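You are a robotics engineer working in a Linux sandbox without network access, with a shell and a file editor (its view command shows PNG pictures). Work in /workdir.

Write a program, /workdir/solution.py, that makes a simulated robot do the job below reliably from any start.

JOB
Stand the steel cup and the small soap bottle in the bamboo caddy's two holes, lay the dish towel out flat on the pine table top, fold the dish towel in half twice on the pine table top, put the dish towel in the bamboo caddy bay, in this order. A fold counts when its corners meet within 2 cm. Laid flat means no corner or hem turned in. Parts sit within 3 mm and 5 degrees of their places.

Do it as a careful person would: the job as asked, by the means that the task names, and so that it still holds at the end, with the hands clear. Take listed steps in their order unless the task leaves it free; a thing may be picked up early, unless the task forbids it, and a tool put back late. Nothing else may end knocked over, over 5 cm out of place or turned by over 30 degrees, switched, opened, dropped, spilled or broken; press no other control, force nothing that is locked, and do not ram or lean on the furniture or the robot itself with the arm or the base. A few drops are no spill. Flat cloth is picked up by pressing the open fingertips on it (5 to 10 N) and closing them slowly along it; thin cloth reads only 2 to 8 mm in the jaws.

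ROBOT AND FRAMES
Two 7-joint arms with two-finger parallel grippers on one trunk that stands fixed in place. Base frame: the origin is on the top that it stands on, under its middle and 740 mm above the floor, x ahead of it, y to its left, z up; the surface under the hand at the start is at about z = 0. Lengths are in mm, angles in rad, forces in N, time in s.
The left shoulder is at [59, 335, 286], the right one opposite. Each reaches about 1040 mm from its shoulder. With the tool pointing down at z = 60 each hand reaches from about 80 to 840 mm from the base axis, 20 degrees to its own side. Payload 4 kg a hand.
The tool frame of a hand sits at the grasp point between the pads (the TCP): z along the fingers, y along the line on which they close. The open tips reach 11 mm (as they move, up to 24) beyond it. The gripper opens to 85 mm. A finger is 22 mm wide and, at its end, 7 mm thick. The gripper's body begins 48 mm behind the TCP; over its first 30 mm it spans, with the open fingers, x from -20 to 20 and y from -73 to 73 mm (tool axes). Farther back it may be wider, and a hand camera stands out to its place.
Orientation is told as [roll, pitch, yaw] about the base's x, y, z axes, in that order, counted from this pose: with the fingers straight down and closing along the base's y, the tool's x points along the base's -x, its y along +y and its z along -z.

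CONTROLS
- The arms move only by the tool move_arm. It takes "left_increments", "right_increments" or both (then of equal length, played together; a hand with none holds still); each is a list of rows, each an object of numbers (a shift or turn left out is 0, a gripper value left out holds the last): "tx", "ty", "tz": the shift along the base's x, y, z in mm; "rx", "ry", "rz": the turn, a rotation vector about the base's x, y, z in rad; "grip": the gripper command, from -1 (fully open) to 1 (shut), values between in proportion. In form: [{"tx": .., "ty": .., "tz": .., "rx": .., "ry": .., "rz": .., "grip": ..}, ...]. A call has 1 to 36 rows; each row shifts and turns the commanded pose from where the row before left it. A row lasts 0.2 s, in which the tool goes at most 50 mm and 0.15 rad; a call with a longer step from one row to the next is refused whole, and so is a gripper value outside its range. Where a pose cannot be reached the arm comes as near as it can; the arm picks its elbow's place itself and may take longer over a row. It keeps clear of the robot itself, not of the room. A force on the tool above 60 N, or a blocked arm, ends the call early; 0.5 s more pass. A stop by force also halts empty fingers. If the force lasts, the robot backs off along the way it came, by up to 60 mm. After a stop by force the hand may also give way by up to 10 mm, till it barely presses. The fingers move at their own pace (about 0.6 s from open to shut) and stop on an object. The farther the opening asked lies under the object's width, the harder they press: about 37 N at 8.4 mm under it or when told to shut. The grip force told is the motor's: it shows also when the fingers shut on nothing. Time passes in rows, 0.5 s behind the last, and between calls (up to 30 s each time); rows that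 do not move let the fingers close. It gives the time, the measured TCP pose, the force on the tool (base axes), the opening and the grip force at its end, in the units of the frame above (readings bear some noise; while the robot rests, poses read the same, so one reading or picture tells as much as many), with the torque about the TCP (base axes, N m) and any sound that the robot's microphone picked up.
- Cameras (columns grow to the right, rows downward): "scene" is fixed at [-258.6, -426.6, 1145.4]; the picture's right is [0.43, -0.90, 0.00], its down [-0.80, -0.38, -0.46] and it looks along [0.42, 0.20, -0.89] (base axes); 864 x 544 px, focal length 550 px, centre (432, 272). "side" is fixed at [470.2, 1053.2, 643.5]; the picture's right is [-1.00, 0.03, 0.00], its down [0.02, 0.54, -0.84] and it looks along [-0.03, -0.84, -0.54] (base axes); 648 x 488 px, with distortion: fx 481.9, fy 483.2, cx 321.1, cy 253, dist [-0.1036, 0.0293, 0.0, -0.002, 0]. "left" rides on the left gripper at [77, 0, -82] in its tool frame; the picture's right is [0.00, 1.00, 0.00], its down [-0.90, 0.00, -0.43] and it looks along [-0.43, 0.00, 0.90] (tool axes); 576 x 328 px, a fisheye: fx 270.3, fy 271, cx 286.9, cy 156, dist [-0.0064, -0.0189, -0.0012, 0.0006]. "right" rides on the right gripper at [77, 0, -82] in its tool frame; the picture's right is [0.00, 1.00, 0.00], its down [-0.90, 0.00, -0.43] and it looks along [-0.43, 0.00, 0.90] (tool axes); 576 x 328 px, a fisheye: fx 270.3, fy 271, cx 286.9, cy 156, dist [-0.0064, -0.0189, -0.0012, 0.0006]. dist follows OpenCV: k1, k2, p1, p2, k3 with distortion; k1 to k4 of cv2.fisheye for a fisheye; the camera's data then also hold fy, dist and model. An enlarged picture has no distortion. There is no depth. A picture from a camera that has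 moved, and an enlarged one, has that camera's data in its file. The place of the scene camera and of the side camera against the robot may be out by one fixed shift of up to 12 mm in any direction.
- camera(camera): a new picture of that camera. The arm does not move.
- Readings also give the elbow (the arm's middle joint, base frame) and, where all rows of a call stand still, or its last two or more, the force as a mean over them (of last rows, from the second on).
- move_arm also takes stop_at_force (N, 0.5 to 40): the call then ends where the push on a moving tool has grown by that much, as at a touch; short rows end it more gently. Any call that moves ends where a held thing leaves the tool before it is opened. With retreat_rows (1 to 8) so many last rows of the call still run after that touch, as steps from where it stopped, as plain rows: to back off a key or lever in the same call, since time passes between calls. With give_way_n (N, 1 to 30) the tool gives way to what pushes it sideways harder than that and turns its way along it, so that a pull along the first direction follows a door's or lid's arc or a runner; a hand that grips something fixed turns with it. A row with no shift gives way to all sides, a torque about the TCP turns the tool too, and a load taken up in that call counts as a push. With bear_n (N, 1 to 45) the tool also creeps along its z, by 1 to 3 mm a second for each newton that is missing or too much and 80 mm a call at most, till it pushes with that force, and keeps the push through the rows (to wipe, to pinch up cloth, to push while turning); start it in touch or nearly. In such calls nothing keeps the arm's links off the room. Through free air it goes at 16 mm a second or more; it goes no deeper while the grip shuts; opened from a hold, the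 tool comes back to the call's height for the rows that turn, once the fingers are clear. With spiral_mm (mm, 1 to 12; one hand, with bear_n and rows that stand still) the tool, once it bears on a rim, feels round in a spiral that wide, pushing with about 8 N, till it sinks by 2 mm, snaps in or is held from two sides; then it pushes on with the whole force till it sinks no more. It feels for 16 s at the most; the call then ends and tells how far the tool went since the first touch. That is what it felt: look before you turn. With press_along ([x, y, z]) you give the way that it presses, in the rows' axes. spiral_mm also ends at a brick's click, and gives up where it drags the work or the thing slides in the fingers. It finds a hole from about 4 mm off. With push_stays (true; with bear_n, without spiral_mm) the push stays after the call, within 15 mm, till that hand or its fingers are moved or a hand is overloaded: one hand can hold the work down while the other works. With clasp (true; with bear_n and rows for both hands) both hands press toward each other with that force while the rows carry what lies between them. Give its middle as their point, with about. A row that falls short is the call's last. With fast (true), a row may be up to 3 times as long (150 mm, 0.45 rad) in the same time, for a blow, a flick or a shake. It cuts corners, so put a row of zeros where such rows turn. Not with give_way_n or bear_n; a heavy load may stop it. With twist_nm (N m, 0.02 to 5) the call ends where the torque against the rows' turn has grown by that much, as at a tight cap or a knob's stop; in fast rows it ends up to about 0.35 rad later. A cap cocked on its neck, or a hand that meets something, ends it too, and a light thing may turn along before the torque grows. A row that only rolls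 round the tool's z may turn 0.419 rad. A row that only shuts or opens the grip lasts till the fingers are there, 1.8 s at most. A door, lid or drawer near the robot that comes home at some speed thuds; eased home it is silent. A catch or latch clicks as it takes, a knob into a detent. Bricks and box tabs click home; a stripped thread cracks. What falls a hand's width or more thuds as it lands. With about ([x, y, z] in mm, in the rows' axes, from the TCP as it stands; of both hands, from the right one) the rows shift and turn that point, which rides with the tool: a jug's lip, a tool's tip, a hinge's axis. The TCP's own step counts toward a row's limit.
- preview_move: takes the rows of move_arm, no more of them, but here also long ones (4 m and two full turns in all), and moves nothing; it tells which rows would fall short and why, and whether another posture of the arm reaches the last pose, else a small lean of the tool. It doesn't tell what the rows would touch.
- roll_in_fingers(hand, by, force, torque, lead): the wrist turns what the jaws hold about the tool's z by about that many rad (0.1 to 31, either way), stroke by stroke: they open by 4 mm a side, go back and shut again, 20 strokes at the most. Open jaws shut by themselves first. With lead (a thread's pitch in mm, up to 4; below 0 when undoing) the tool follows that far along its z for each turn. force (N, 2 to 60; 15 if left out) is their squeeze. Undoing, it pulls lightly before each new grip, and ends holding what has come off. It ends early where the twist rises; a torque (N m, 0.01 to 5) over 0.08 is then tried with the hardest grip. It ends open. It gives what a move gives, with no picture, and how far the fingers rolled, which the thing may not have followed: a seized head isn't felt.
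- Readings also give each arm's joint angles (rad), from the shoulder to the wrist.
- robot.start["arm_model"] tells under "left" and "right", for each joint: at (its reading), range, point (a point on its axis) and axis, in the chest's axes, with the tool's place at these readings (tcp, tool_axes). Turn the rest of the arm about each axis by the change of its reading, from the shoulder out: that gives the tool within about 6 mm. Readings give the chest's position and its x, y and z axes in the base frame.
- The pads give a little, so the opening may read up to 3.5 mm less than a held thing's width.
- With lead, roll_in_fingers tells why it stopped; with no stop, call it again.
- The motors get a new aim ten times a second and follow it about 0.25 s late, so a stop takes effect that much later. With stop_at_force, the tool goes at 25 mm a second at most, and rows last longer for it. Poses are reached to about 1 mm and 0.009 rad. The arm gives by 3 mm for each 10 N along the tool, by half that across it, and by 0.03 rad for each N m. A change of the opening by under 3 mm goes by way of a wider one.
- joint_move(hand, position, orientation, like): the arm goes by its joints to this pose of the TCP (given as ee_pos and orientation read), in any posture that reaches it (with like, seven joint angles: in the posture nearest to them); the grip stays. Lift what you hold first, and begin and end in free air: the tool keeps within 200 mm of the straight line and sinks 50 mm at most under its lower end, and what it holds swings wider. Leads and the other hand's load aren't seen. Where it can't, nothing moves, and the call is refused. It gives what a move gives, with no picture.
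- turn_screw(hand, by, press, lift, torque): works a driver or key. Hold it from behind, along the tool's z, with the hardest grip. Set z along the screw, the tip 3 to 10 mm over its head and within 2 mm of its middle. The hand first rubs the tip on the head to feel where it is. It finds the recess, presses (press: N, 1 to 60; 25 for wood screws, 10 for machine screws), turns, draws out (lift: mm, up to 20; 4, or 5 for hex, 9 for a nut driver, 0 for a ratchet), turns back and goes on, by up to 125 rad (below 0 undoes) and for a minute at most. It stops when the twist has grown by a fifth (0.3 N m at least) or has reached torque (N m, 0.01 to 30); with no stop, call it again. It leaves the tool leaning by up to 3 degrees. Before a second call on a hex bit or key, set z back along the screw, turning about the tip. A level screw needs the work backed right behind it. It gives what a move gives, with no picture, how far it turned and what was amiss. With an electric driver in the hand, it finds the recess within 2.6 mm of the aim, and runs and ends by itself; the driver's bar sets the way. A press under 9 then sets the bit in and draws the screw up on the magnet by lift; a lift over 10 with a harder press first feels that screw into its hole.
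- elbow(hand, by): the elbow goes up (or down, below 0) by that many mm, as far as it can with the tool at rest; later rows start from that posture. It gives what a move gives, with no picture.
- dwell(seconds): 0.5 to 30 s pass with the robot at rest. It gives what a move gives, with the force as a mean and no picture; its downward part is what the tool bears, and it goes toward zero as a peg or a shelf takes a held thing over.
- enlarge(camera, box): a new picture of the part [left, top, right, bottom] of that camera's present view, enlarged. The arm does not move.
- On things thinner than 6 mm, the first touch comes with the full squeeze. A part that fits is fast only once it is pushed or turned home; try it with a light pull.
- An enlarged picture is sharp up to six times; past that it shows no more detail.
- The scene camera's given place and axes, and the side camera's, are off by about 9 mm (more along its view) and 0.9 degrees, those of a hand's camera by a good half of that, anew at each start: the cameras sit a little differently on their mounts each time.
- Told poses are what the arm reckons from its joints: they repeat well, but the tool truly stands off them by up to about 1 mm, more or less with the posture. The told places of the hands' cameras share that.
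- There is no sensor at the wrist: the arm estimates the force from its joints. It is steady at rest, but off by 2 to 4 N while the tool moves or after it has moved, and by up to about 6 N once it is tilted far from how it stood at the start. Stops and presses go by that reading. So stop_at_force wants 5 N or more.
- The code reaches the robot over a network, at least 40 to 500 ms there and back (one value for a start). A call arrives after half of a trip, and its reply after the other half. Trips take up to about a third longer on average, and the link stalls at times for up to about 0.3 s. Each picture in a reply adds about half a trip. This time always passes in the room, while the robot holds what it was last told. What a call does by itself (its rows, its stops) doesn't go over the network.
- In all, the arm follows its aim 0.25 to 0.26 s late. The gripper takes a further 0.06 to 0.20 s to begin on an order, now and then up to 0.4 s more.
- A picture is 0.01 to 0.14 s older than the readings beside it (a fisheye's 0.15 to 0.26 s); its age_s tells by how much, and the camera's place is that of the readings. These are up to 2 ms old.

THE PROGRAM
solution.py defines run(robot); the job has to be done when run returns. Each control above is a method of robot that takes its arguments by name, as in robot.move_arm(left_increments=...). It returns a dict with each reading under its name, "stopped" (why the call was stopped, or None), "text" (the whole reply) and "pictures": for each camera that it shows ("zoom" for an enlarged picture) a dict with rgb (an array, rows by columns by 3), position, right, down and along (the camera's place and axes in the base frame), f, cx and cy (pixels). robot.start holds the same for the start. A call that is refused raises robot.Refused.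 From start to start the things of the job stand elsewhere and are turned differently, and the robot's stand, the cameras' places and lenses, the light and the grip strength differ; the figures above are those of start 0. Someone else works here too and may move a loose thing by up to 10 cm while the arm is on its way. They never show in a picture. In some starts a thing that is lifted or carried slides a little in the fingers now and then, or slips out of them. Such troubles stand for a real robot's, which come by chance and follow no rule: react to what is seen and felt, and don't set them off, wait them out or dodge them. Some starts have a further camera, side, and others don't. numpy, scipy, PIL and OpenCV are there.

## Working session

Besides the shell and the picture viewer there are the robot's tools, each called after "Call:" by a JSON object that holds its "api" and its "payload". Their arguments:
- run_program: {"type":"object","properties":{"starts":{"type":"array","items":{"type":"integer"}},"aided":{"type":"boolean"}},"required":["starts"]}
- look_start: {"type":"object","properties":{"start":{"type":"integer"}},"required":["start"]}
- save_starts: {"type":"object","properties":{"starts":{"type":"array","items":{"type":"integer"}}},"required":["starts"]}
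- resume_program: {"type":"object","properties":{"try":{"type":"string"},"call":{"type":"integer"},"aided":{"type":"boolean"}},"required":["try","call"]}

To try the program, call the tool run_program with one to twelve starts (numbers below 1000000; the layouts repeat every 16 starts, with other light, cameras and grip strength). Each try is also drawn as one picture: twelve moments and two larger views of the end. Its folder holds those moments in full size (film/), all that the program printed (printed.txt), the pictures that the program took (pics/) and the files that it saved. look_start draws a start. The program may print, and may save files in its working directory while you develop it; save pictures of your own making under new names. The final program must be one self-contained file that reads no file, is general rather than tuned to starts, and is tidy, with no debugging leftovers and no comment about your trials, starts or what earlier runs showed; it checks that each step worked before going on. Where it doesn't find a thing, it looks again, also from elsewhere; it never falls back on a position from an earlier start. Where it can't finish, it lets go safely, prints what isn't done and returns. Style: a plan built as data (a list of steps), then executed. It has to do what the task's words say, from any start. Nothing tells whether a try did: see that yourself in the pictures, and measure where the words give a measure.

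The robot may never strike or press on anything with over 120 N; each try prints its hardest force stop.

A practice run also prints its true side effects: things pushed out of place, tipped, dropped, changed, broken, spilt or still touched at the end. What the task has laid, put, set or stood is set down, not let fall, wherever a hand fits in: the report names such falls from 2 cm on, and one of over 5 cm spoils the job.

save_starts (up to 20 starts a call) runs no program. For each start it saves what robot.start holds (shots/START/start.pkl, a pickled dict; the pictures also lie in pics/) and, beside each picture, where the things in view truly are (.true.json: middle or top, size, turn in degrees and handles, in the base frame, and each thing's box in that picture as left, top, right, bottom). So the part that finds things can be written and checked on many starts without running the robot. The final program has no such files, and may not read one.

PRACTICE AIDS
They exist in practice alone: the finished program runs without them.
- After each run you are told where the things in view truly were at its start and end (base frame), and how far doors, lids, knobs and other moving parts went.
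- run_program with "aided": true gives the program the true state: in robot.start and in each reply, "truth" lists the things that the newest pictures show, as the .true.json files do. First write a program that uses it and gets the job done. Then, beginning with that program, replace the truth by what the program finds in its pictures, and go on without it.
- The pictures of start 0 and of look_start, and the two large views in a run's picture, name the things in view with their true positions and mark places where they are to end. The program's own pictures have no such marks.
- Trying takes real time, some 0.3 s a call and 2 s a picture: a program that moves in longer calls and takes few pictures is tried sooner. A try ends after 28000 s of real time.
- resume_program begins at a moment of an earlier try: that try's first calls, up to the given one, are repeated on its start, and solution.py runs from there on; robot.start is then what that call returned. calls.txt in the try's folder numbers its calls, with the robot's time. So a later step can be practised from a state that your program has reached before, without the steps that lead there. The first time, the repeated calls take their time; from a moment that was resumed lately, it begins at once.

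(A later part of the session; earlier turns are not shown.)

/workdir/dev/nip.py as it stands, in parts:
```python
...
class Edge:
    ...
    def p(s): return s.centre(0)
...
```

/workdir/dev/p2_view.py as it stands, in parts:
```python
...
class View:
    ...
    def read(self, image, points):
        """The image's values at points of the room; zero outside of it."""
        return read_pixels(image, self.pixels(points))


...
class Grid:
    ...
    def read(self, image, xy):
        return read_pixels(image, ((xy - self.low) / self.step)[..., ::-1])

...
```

View /workdir/tmp/a.png

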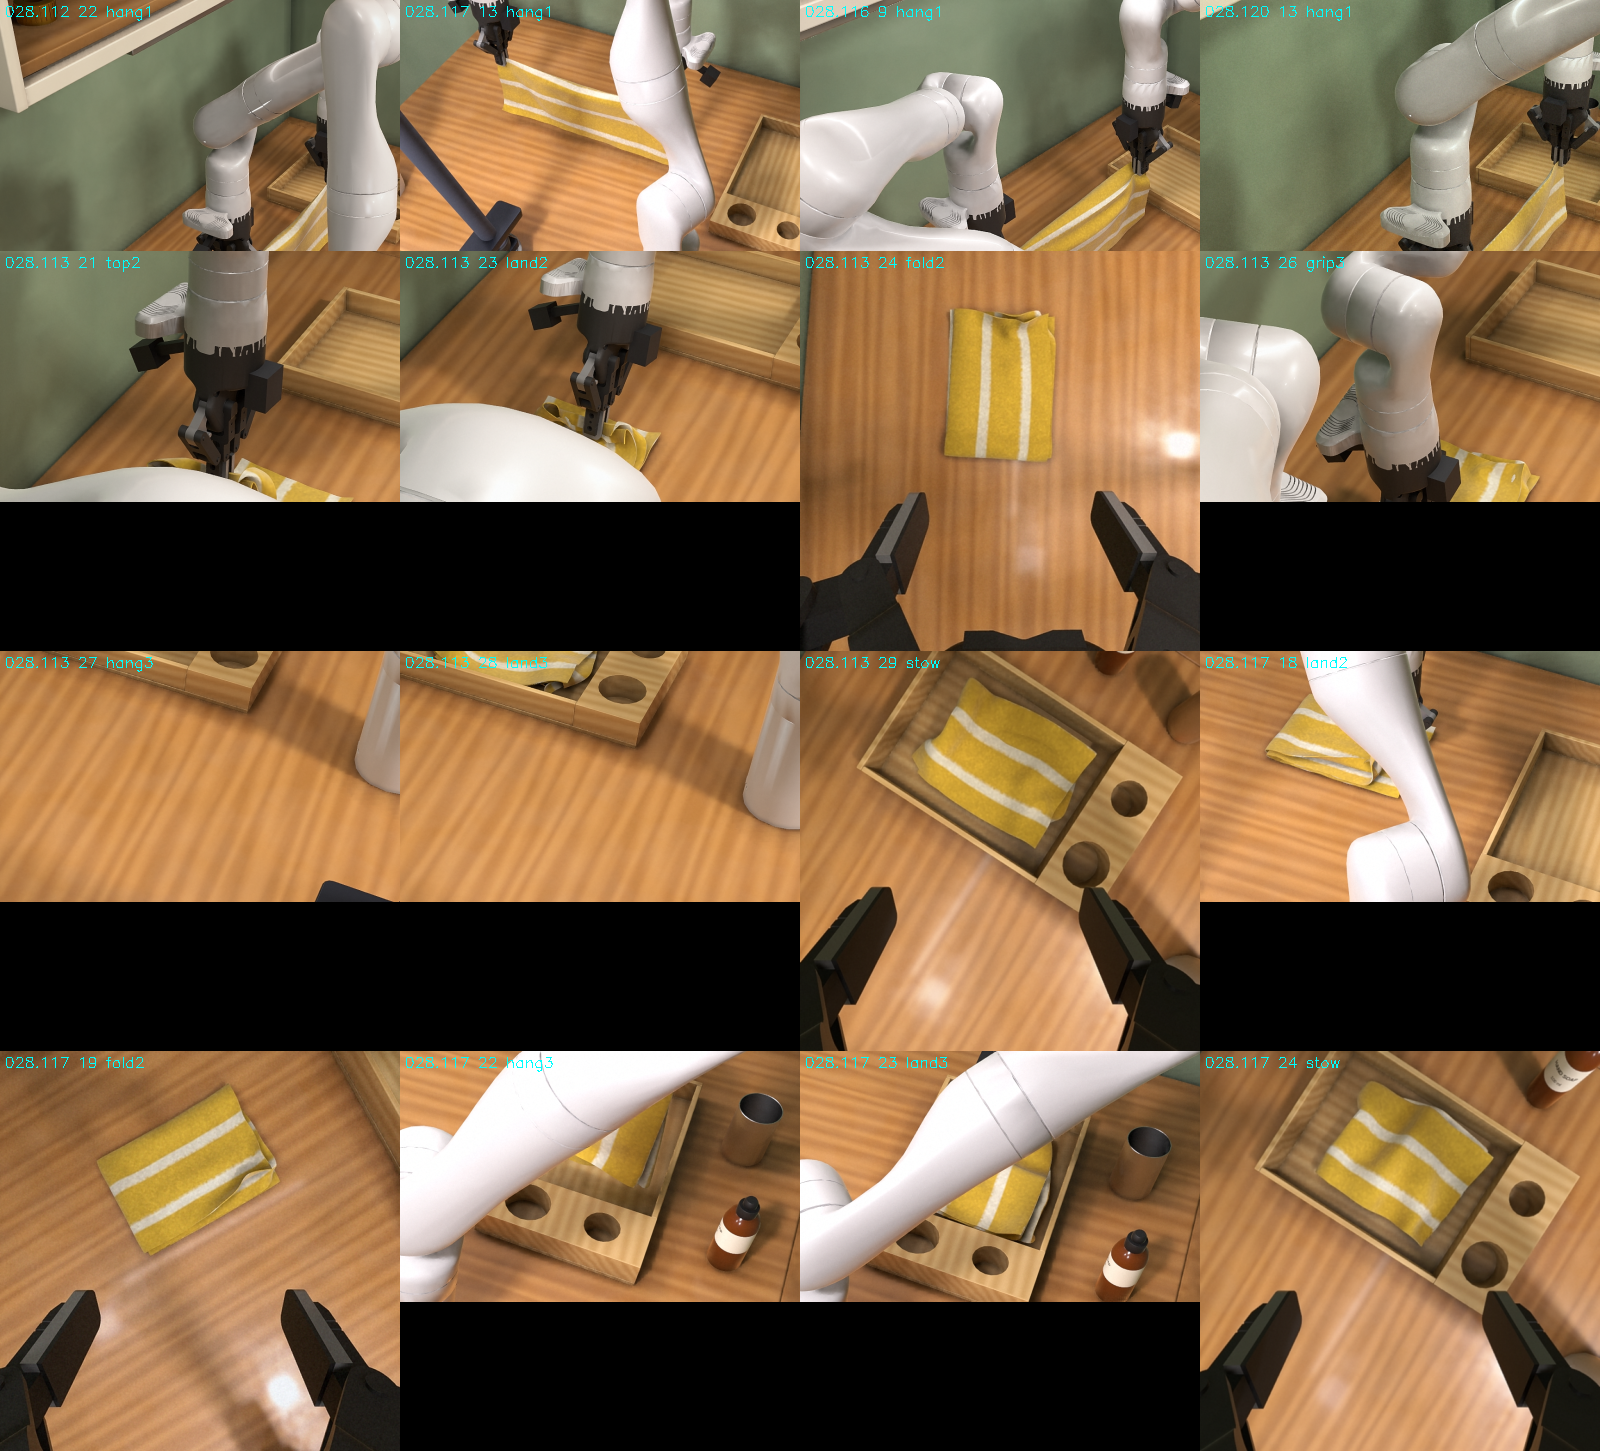

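```bash
cd /workdir; python3 tmp/ov.py 4 400 240 028.112:s2,s3,s4,s6 028.113:s3,s4 028.114:s6,s7 028.115:s2,s3 028.117:s2,s3 028.118:s2,s3 028.120:s2,s3 028.122:s2,s3 028.124:s2,s3
```

```text
20
```

View /workdir/tmp/a.png

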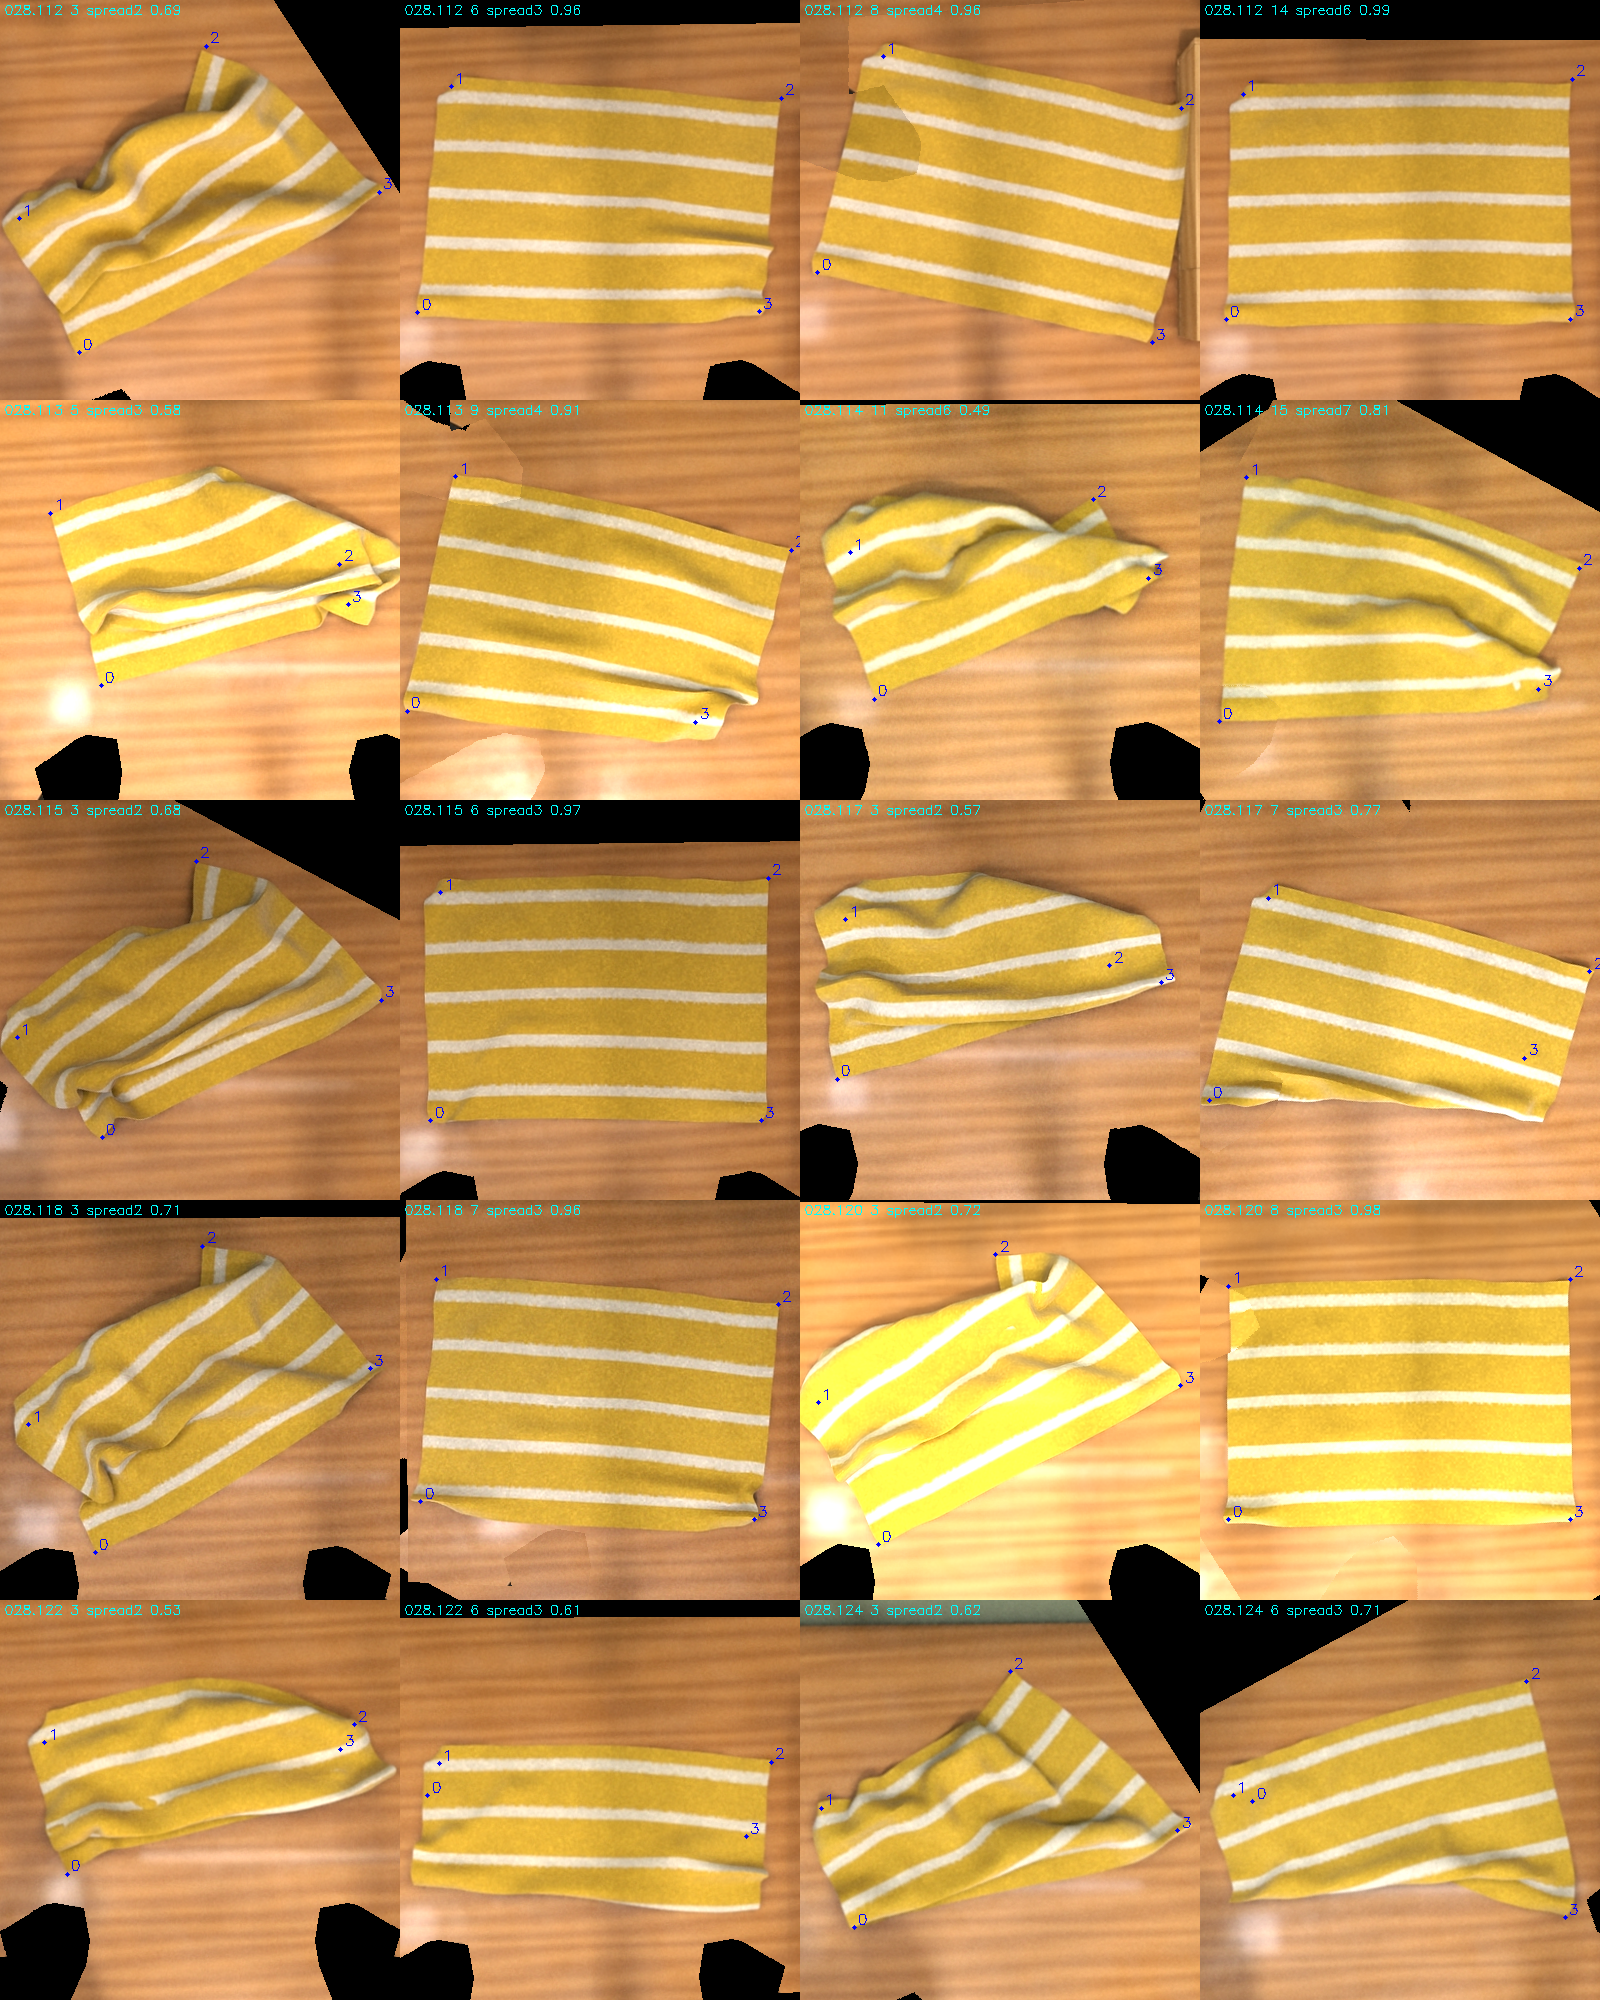

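```bash
cd /workdir; cat dev/nip.py | cut -c1-220; cat dev/e22.py dev/e23.py; ls runs | tail -40 | tr '\n' ' '; for r in runs/025_* runs/026_* runs/027_*; do echo "## $r"; cut -c1-150 $r/notes.txt | head -14; done
```

```text
V={}
class FakeSite:
    def __init__(s,x):
        s.body=x.b; s.eyes=Eyes(x.b); s.caddy=Caddy(x.C,0.)
        for v in (CUP,BOTTLE): x.b.room.put(v.name,s.caddy.place(v.hole),6+v.height,rounding=v.radius)
        for hand,chain in x.b.chains.items(): x.b.room.put(hand+' pillar',chain.points[1],chain.points[1,2]+55,rounding=50)
def setup(robot):
    x=X(robot); d=x.d
    if 'rgb' not in d.start.get('pictures',{}).get('left',{}): d.start=dict(d.start,pictures={'left':{'rgb':np.zeros((328,576,3))}})
    x.rng=np.random.default_rng(int(abs(sum(x.W()['centre']))*10+abs(robot.start['left_ee_pos'][0])*10)); return x,ClothHands(FakeSite(x))
@dataclass
class Nip:
    hand:str; p:np.ndarray; inward:np.ndarray; heading:float; lean:float; gap:float; step:float=0.
    def closing(s,gap,z=0.):
        return tips_at(s.p,z,tipped(grip_frame(s.heading,s.lean),s.inward,s.step/(max(gap,14)+7)),gap)
    def approach(s):
        down=s.closing(s.gap); return [down.shifted(-95*down.R[:,2],FULL_GAP),down.shifted(18*UP,down.gap),down]
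    def turned(s,inward): return grip_frame(s.heading+wrap(bearing(inward)-bearing(s.inward)))
def nips(hand,p,inward,gap,step=0.):
    for lean in (0,.25,-.25,.5,-.5):
        for h in sorted(wrap(bearing(inward)+np.array([-.5,.5])*np.pi),key=lambda h:abs(h-.3*SIDES[hand])): yield Nip(hand,p,inward,h,lean,gap,step)
def close(b,ns,force=7,rows=9):
    R={}
    for n in ns:
        ps=[n.closing(g) for g in np.linspace(n.gap,0,rows+1)]; R[n.hand]=[{'tx':0.}]+[{**row_between(a,c),'tz':0.} for a,c in zip(ps,ps[1:])]
    b.play(R,bear_n=force,press_along=[0,0,-1]); g0=[b.gap(n.hand) for n in ns]
    b.play({n.hand:[{'tz':6.},{'tz':6.},{'tx':0.}] for n in ns}); note('gaps',g0,[b.gap(n.hand) for n in ns])
def pairs(x):
    c=x.own(); return 'P '+' '.join(f'{i}{j}:{dist(c[i],c[j]):.0f}' for i,j in combinations(range(4),2))
def look(x,t,tag,spot,z=380):
    t.spot=np.array(spot[:2],float); x.d.tag=tag; cl=t.survey(z); x.show(f'== {tag} call {len(x.d.log)}'); note('  ',pairs(x)); x.d.tag='w'; return cl
def mid_fold1(x,t,gap=40,inset=18,way=-1,end_lean=0.0):
    b=x.b; c=x.own()[:,:2]; A,B=(c[0]+c[1])/2,(c[2]+c[3])/2
    if A[1]<B[1]: A,B=B,A
    u=unit(B-A); v=across(u); v=v*np.sign(v[0]); P={'left':A+inset*u,'right':B-inset*u}; H=TOWEL_WIDTH/2-21
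    t.park('left'); plans={}
    for h in HANDS:
        def ps():
            for n in nips(h,P[h],v,gap):
                fr=n.turned(v); w=way*v; q=n.p-0.3*H*w
                yield n,[n.closing(0,30),tips_at(q,H+25,fr),tips_at(q+10*w,H,fr),tips_at(q+0.6*H*w,0.55*H,fr),tips_at(q+(H+10)*w,22,fr),tips_at(q+(H+30)*w,7,tipped(fr,-w,end_lean))]
        plans[h]=t.plan(h,ps())
        if plans[h] is None: raise Trouble('no plan')
    for h in HANDS:
        n,later=plans[h]; b.reach(h,n.approach(),with_rise(later)); t.touch(h,n.approach()[-1])
    close(b,[plans[h][0] for h in HANDS]); x.snap('m1p',r=140)
    b.move({h:plans[h][1][:2] for h in HANDS},stride=18,rest=2); x.snap('m1h',p=at((A+B)/2,80),r=140)
    b.move({h:plans[h][1][2:] for h in HANDS},stride=15,rest=1); x.snap('m1l',r=140)
    t.release(HANDS); return look(x,t,'fold1',x.W()['centre'])
def mid_fold2(x,t,cl,gap=44,force=7,frac=0.5,h='right',full=True,end_lean=0.):
    b=x.b; c=x.own()[:,:2]; A,B=(c[0]+c[1])/2,(c[2]+c[3])/2
    if A[1]<B[1]: A,B=B,A
    u=unit(B-A); M=(A+B)/2; v=across(u); v=v*np.sign(v@(cl.middle()-M)); p=M+frac*146*v; H=TOWEL_LENGTH/2-21
    t.park(other_hand(h))
    def ps():
        for n in nips(h,p,u,gap):
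            fr=n.turned(u); w=-u; q=n.p-0.6*H*w
            yield n,[n.closing(0,45),tips_at(q,H+25,fr),tips_at(q+10*w,H,fr),tips_at(q+0.6*H*w,0.55*H,fr),tips_at(q+(H+10)*w,26,fr),tips_at(q+(H+30)*w,11,tipped(fr,-w,end_lean))]
    n,later=t.plan(h,ps()); b.reach(h,n.approach(),with_rise(later)); t.touch(h,n.approach()[-1]); close(b,[n],force); b.move({h:later[:1]},stride=15,rest=1); x.snap('m2p',r=110); note('g',b.gap(h))
    if not full and b.gap(h)<3.1:
        b.move({h:[n.closing(0,8)]},stride=15); t.release([h]); return None
    b.move({h:later[1:2]},stride=18,rest=2); x.snap('m2h',p=at(later[1].p,100),r=110)
    b.move({h:later[2:]},stride=15,rest=1); x.snap('m2l',r=110)
    t.release([h]); return look(x,t,'fold2',x.W()['centre'],330)
import os
RNG=np.random.default_rng(int.from_bytes(os.urandom(4),'big'))
@dataclass
class Edge:
    """edge pinch; follow=1: inner finger still, 0: symmetrical"""
    hand:str; edge:np.ndarray; inward:np.ndarray; heading:float; lean:float; depth:float; gap:float; step:float; follow:float
    def centre(s,gap): return s.edge+(s.depth-s.gap/2+s.follow*(s.gap-gap)/2)*s.inward
    @property
    def p(s): return s.centre(0)
    def closing(s,gap,z=0.):
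        return tips_at(s.centre(gap),z,tipped(grip_frame(s.heading,s.lean),s.inward,s.step/(max(gap,14)+7)),gap)
    approach=Nip.approach; turned=Nip.turned
def edges(hand,edge,inward,*a):
    for n in nips(hand,edge,inward,0): yield Edge(hand,edge,inward,n.heading,n.lean,*a)
def stow2(x,t,cl,end='spine',depth=50,spare=8,step=5,follow=1.,force=7,aside=0.,endz=10,endlean=0.,sweep=None):
    b=x.b; near,far=cl.sides(); inward=unit(near[1].p+far[1].p-near[0].p-far[0].p); c=x.own()[:,:2].mean(0)
    if (c-cl.middle())@inward<0: inward=-inward
    if end!='spine': inward=-inward
    v=across(inward); v=v*np.sign(v@(c-cl.middle())); edge=cl.edge_at(cl.middle()+aside*v,-inward); H=TOWEL_LENGTH/2-depth
    t.park('left'); way=AHEAD; tail=t.site.caddy.place(BAY_MIDDLE)-TOWEL_LENGTH/4*way
    def ps():
        for n,lean,low in product(edges('right',edge,inward,depth,depth+spare,step,follow),(0.,.3,-.3),(0.,-.2)):
            fr=n.turned(-way); o=across(way)*((edge-cl.middle())@across(inward))*-1
            yield n,[n.closing(0,25),tips_at(n.p+.5*H*inward,.65*H,n.turned(inward)),tips_at(n.p+.9*H*inward,H+70,tipped(n.turned(inward),AHEAD,lean)),
                tips_at(tail+o+30*way,H+70,tipped(fr,way,lean)),tips_at(tail+o+4*way,H+16,tipped(fr,way,lean)),tips_at(tail+o+.55*H*way,.62*H,tipped(fr,way,low)),tips_at(tail+o+H*way,CADDY_FLOOR+endz,tipped(fr,-way,endle
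    b.target='caddy'; n,later=t.plan('right',ps()); h='right'
    b.reach(h,n.approach(),with_rise(later)); t.touch(h,n.approach()[-1]); close(b,[n],force,10); x.snap('sp',r=70); note('  ',pairs(x))
    b.move({h:later[:4]},stride=22,rest=3); x.snap('sh',p=at(later[3].p,130),r=90); note('  ',pairs(x),b.gap(h))
    b.move({h:later[4:]},stride=14,rest=1); x.snap('sl',r=70); note('  ',pairs(x)); t.release([h],*(() if sweep is None else (way,CADDY_FLOOR+sweep))); b.target=None
    return look(x,t,'stow',t.site.caddy.place(BAY_MIDDLE),330)
def run(robot):
    x,t=setup(robot); x.snap('s',r=140)
    try:
        cl=mid_fold1(x,t); mid_fold2(x,t,cl)
    except Trouble as e: print('TROUBLE',e); note('END',e)
    finally: x.d.save(); print(open('notes.txt').read())
def run(robot):
    x,t=setup(robot); k=[dict(end='spine'),dict(end='open',depth=44)][int(round(robot.start['time_s']*10))%2 if 0 else RNG.integers(2)]; note(k,time.time()%1000)
    try:
        x.snap('s',r=70); cl=look(x,t,'s',x.W()['centre'],330); stow2(x,t,cl,**k)
    except Trouble as e: print('TROUBLE',e); note('END',e)
    finally: x.d.save(); note(time.time()%1000); print(open('notes.txt').read())
013_start39 013_start43 013_start45 014_start32 015_start32 016_start32 017_start32 018_start32 019_start32 020_start32 021_start0 022_start0 023_start5 024_start100 024_start101 024_start103 024_start105 024_start107 024_start108 024_start109 024_start110 024_start111 024_start96 024_start97 024_start98 025_start101 026_start0 027_start0 028_start112 028_start113 028_start114 028_start115 028_start116 028_start117 028_start118 028_start119 028_start120 028_start121 028_start122 028_start124 ## runs/025_start101
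s 0 333 207 1|619 202 1|624 -208 2|337 -205 1 o 0.99 top 14 s 286 410 287 412
gaps [2.4, 4.3] [2.4, 1.9]
m1p 135 349 209 1|601 195 1|582 -220 2|345 -204 1 o 0.86 top 26 s 252 415 238 413
m1h 138 518 213 23|518 194 25|553 -211 36|520 -201 31 o 0.13 top 167 s 19 407 35 414
m1l 143 484 207 1|486 194 2|463 -221 8|474 -207 11 o 0.47 top 24 s 13 416 18 414
== fold1 call 24 152 484 206 1|486 193 2|463 -220 8|474 -207 11 o 0.49 top 30 s 13 414 17 413
   P 01:13 02:427 03:413 12:414 13:400 23:17
gaps [1.9] [1.9]
m2p 170 477 198 2|484 169 1|473 -189 11|473 -200 10 o 0.45 top 62 s 30 358 11 398
g 1.9
m2h 173 390 -21 11|447 -104 21|462 -142 18|429 -127 8 o 0.13 top 226 s 101 41 38 113
m2l 178 391 11 1|453 -45 12|461 -97 1|420 -116 1 o 0.24 top 61 s 84 54 45 130
== fold2 call 41 188 391 11 1|454 -47 11|461 -99 1|420 -116 1 o 0.25 top 60 s 86 53 44 130
   P 01:86 02:130 03:130 12:53 13:78 23:44
## runs/026_start0
{'end': 'open', 'depth': 44} 706.5860750675201
s 0 457 -179 12|464 -185 10|455 -185 9|450 -187 1 o 0.27 top 22 s 9 9 10 15
== s call 3 176 457 -179 12|464 -185 10|455 -185 9|450 -187 1 o 0.27 top 22 s 9 9 10 15
   P 01:9 02:7 03:15 12:9 13:17 23:10
gaps [8.4] [3.2]
sp 199 443 -151 45|446 -156 39|448 -165 16|449 -165 1 o 0.25 top 45 s 8 25 15 47
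   P 01:8 02:33 03:47 12:25 13:39 23:15
sh 208 345 -406 250|374 -408 254|377 -415 227|387 -416 212 o 0.07 top 254 s 29 28 18 58
   P 01:29 02:40 03:58 12:28 13:45 23:18 3.2
sl 214 497 -406 52|509 -404 47|538 -384 25|540 -387 8 o 0.24 top 52 s 13 42 17 64
   P 01:13 02:54 03:64 12:42 13:53 23:17
== stow call 20 227 534 -408 14|537 -405 10|542 -390 9|543 -395 7 o 0.25 top 35 s 6 16 5 17
   P 01:6 02:20 03:17 12:16 13:12 23:5
957.00137591362
## runs/027_start0
{'end': 'open', 'depth': 44} 2.763887405395508
s 0 457 -179 12|464 -185 10|455 -185 9|450 -187 1 o 0.27 top 22 s 9 9 10 15
== s call 3 176 457 -179 12|464 -185 10|455 -185 9|450 -187 1 o 0.27 top 22 s 9 9 10 15
   P 01:9 02:7 03:15 12:9 13:17 23:10
gaps [8.4] [3.2]
sp 199 439 -147 43|445 -155 39|448 -165 15|451 -168 1 o 0.25 top 43 s 11 26 15 48
   P 01:11 02:34 03:48 12:26 13:41 23:15
sh 207 346 -406 250|374 -408 252|376 -413 221|385 -412 203 o 0.08 top 254 s 28 31 20 61
   P 01:28 02:42 03:61 12:31 13:50 23:20 3.2
sl 213 494 -411 46|508 -409 41|511 -413 10|453 -369 7 o 0.23 top 48 s 15 31 73 70
   P 01:15 02:40 03:70 12:31 13:76 23:73
== stow call 20 223 523 -411 10|525 -410 7|504 -413 7|448 -369 7 o 0.23 top 34 s 4 21 71 86
   P 01:4 02:19 03:86 12:21 13:87 23:71
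208.09932255744934
```

```bash
cd /workdir; grep -h -A1 -E '^== spread' runs/028_start{112,113,115,117,118,122}/notes.txt | grep -E '^   A(0.9[89]|1)' | cut -c1-170; cat > tmp/rl.py <<'E'
import pickle,numpy as np,glob,re
# hem position after unflipped lays relative to home
for f in sorted(glob.glob('/workdir/runs/028_*/notes.txt')):
    L=open(f).read().split('\n'); last=None
    for l in L:
        if l.startswith('lay'): last=l
        if l.startswith('TROUBLE'): last=None
        if l.startswith('taut'): t=l
        if l.startswith('== ') and last:
            c=np.array([[int(v) for v in p.split()[-3:]] for p in l.split(' o ')[0].split('|')]); n=c[np.argsort(c[:,0])[:2]]
            print(f[-13:-10],last[:22],t,n.tolist(),l.split(' o ')[1][:12]); last=None
E
python3 tmp/rl.py; grep -E '^gap' runs/028_start114/notes.txt | head -6 | tr '\n' ' '
```

```text
   A0.983 L [410. 397.] W [285. 277.]  c0 b-1 s0.78 d(4,-1,z1)|*c3 b0 s0.55 d(-3,-3,z1)|*c1 b17 s0.85 d(23,17,z1)|*c2 b-3 s0.81 d(12,-3,z34)
   A0.990 L [413. 407.] W [287. 278.]  c0 b-0 s0.79 d(-3,4,z2)|*c3 b-0 s0.71 d(4,-2,z1)|*c1 b18 s0.87 d(16,13,z1)| c2 b-2 s0.87 d(-3,-8,z4)
   A1.001 L [413. 408.] W [288. 285.]  c0 b0 s0.84 d(4,1,z1)| c3 b0 s0.83 d(-5,-2,z1)|*c1 b16 s0.84 d(23,18,z1)| c2 b-3 s0.86 d(-10,-7,z4)
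   A1.007 L [414. 412.] W [292. 298.]  c1 b7 s0.86 d(6,11,z16)| c2 b1 s0.86 d(1,4,z4)| c0 b-1 s0.87 d(-5,-6,z7)| c3 b-4 s0.83 d(-0,1,z17)
   A1.009 L [410. 403.] W [294. 292.]  c1 b4 s0.89 d(7,1,z11)| c2 b-3 s0.87 d(-4,-2,z9)| c0 b-1 s0.86 d(0,1,z3)| c3 b-6 s0.86 d(-9,3,z10)
   A0.990 L [401. 413.] W [285. 285.]  c0 b0 s0.78 d(-0,0,z2)| c3 b4 s0.73 d(4,0,z1)|*c1 b13 s0.86 d(19,11,z1)| c2 b-3 s0.84 d(1,-6,z6)
   A1.008 L [407. 414.] W [297. 287.]  c0 b4 s0.85 d(0,6,z2)| c3 b4 s0.85 d(2,-0,z1)|*c1 b13 s0.85 d(19,14,z1)| c2 b-5 s0.84 d(-2,-5,z7)
   A1.014 L [412. 413.] W [294. 298.]  c1 b4 s0.88 d(5,8,z18)| c2 b3 s0.88 d(1,3,z2)| c0 b-0 s0.87 d(-1,-1,z4)| c3 b0 s0.84 d(3,5,z14)
   A1.023 L [412. 411.] W [295. 294.]  c1 b4 s0.87 d(3,9,z18)| c2 b1 s0.87 d(-0,-2,z1)| c0 b-1 s0.87 d(-0,1,z6)| c3 b5 s0.87 d(2,3,z1)
   A1.024 L [416. 415.] W [292. 300.]  c1 b4 s0.87 d(6,3,z17)| c2 b4 s0.87 d(4,0,z6)| c0 b3 s0.88 d(4,3,z7)| c3 b5 s0.83 d(5,21,z18)
   A1.013 L [406. 406.] W [294. 297.] *c1 b10 s0.86 d(12,9,z18)| c2 b5 s0.87 d(1,-1,z1)| c0 b-1 s0.86 d(-4,3,z1)| c3 b2 s0.88 d(-3,7,z1)
   A1.015 L [410. 406.] W [294. 294.] *c1 b15 s0.86 d(10,9,z18)| c2 b4 s0.85 d(-0,-0,z1)| c0 b-1 s0.86 d(-4,3,z1)| c3 b1 s0.86 d(-3,7,z1)
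   A1.018 L [413. 407.] W [295. 295.] *c1 b15 s0.87 d(11,8,z18)| c2 b4 s0.84 d(0,0,z1)| c0 b-1 s0.86 d(-3,3,z1)| c3 b2 s0.86 d(-2,7,z1)
   A1.024 L [398. 420.] W [295. 296.]  c0 b0 s0.85 d(-7,-1,z8)| c3 b-3 s0.85 d(1,-4,z13)|*c1 b10 s0.83 d(4,7,z1)| c2 b-4 s0.85 d(2,9,z7)
   A1.035 L [406. 420.] W [300. 295.]  c0 b1 s0.86 d(-7,1,z7)| c3 b-4 s0.84 d(3,-4,z13)|*c1 b8 s0.80 d(1,8,z1)| c2 b-5 s0.85 d(4,9,z7)
   A1.032 L [410. 423.] W [301. 296.]  c0 b-1 s0.86 d(-8,3,z6)| c3 b-3 s0.88 d(3,2,z12)|*c1 b10 s0.76 d(10,6,z1)| c2 b-0 s0.86 d(-1,4,z8)
   A1.025 L [416. 412.] W [295. 295.] *c1 b10 s0.87 d(11,7,z19)| c2 b5 s0.88 d(3,-2,z7)| c0 b-1 s0.78 d(-3,4,z1)| c3 b0 s0.85 d(-0,1,z1)
112 lay [] 0.9 taut 389 [[327, 223, 1], [328, -187, 1]] 0.96 top 18 
112 lay [] 0.9 taut 392 [[333, 233, 2], [334, -180, 1]] 0.99 top 13 
112 lay ['left', 'right']  taut 375 [[322, -176, 4], [334, 230, 16]] 1.0 top 17 s
113 lay [] 0.9 taut 392 [[322, -136, 2], [335, 210, 1]] 0.91 top 33 
113 lay ['left', 'right']  taut 380 [[314, 204, 11], [327, -203, 9]] 0.99 top 11 
114 lay [] 0.9 taut 364 [[326, 188, 1], [365, -195, 1]] 0.81 top 35 
114 lay ['left', 'right']  taut 390 [[298, 195, 14], [310, -208, 1]] 0.99 top 14 
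115 lay [] 0.9 taut 376 [[332, 222, 2], [332, -175, 1]] 0.97 top 13 
115 lay ['left', 'right']  taut 384 [[324, -179, 2], [330, 227, 18]] 0.99 top 18 
116 lay [] 0.9 taut 389 [[329, -86, 1], [330, 325, 1]] 0.99 top 11 
117 lay [] 0.9 taut 392 [[352, 202, 1], [403, -177, 1]] 0.77 top 23 
117 lay ['left', 'right']  taut 384 [[327, 211, 18], [340, -199, 1]] 1.0 top 18 s
118 lay [] 0.9 taut 390 [[327, -174, 2], [349, 226, 1]] 0.96 top 20 
118 lay ['left', 'right']  taut 391 [[323, 223, 17], [327, -183, 6]] 1.0 top 18 s
119 lay [] 0.9 taut 372 [[280, 219, 1], [285, -184, 1]] 0.99 top 18 
119 lay ['left', 'right']  taut 390 [[270, -186, 1], [276, 215, 17]] 0.98 top 19 
120 lay [] 0.9 taut 391 [[336, 229, 3], [336, -181, 1]] 0.98 top 15 
121 lay [] 0.9 taut 356 [[327, -150, 3], [329, 189, 1]] 0.86 top 27 
121 lay ['left', 'right']  taut 333 [[322, -129, 19], [323, 183, 11]] 0.9 top 26 s
121 lay ['left', 'right']  taut 296 [[318, 153, 1], [326, -130, 4]] 0.76 top 34 
122 lay [] 0.9 taut 372 [[406, -161, 1], [456, 221, 1]] 0.61 top 19 
122 lay ['left', 'right']  taut 378 [[328, -167, 1], [334, 227, 18]] 0.99 top 18 
122 lay ['left', 'right']  taut 391 [[295, 227, 8], [296, -177, 13]] 0.99 top 13 
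122 lay ['left', 'right']  taut 382 [[325, -172, 7], [334, 230, 19]] 0.99 top 19 
124 lay [] 0.9 taut 392 [[333, -73, 1], [472, 302, 2]] 0.71 top 28 
124 lay ['left', 'right']  taut 382 [[322, -70, 5], [336, 324, 24]] 0.99 top 24 
124 lay ['left', 'right']  taut 391 [[323, 307, 21], [334, -77, 1]] 0.89 top 31 
gap [0.0] gap [0.0] gap [0.0] gap [0.0] gap [2.3] gap [2.3, 3.2] 
```

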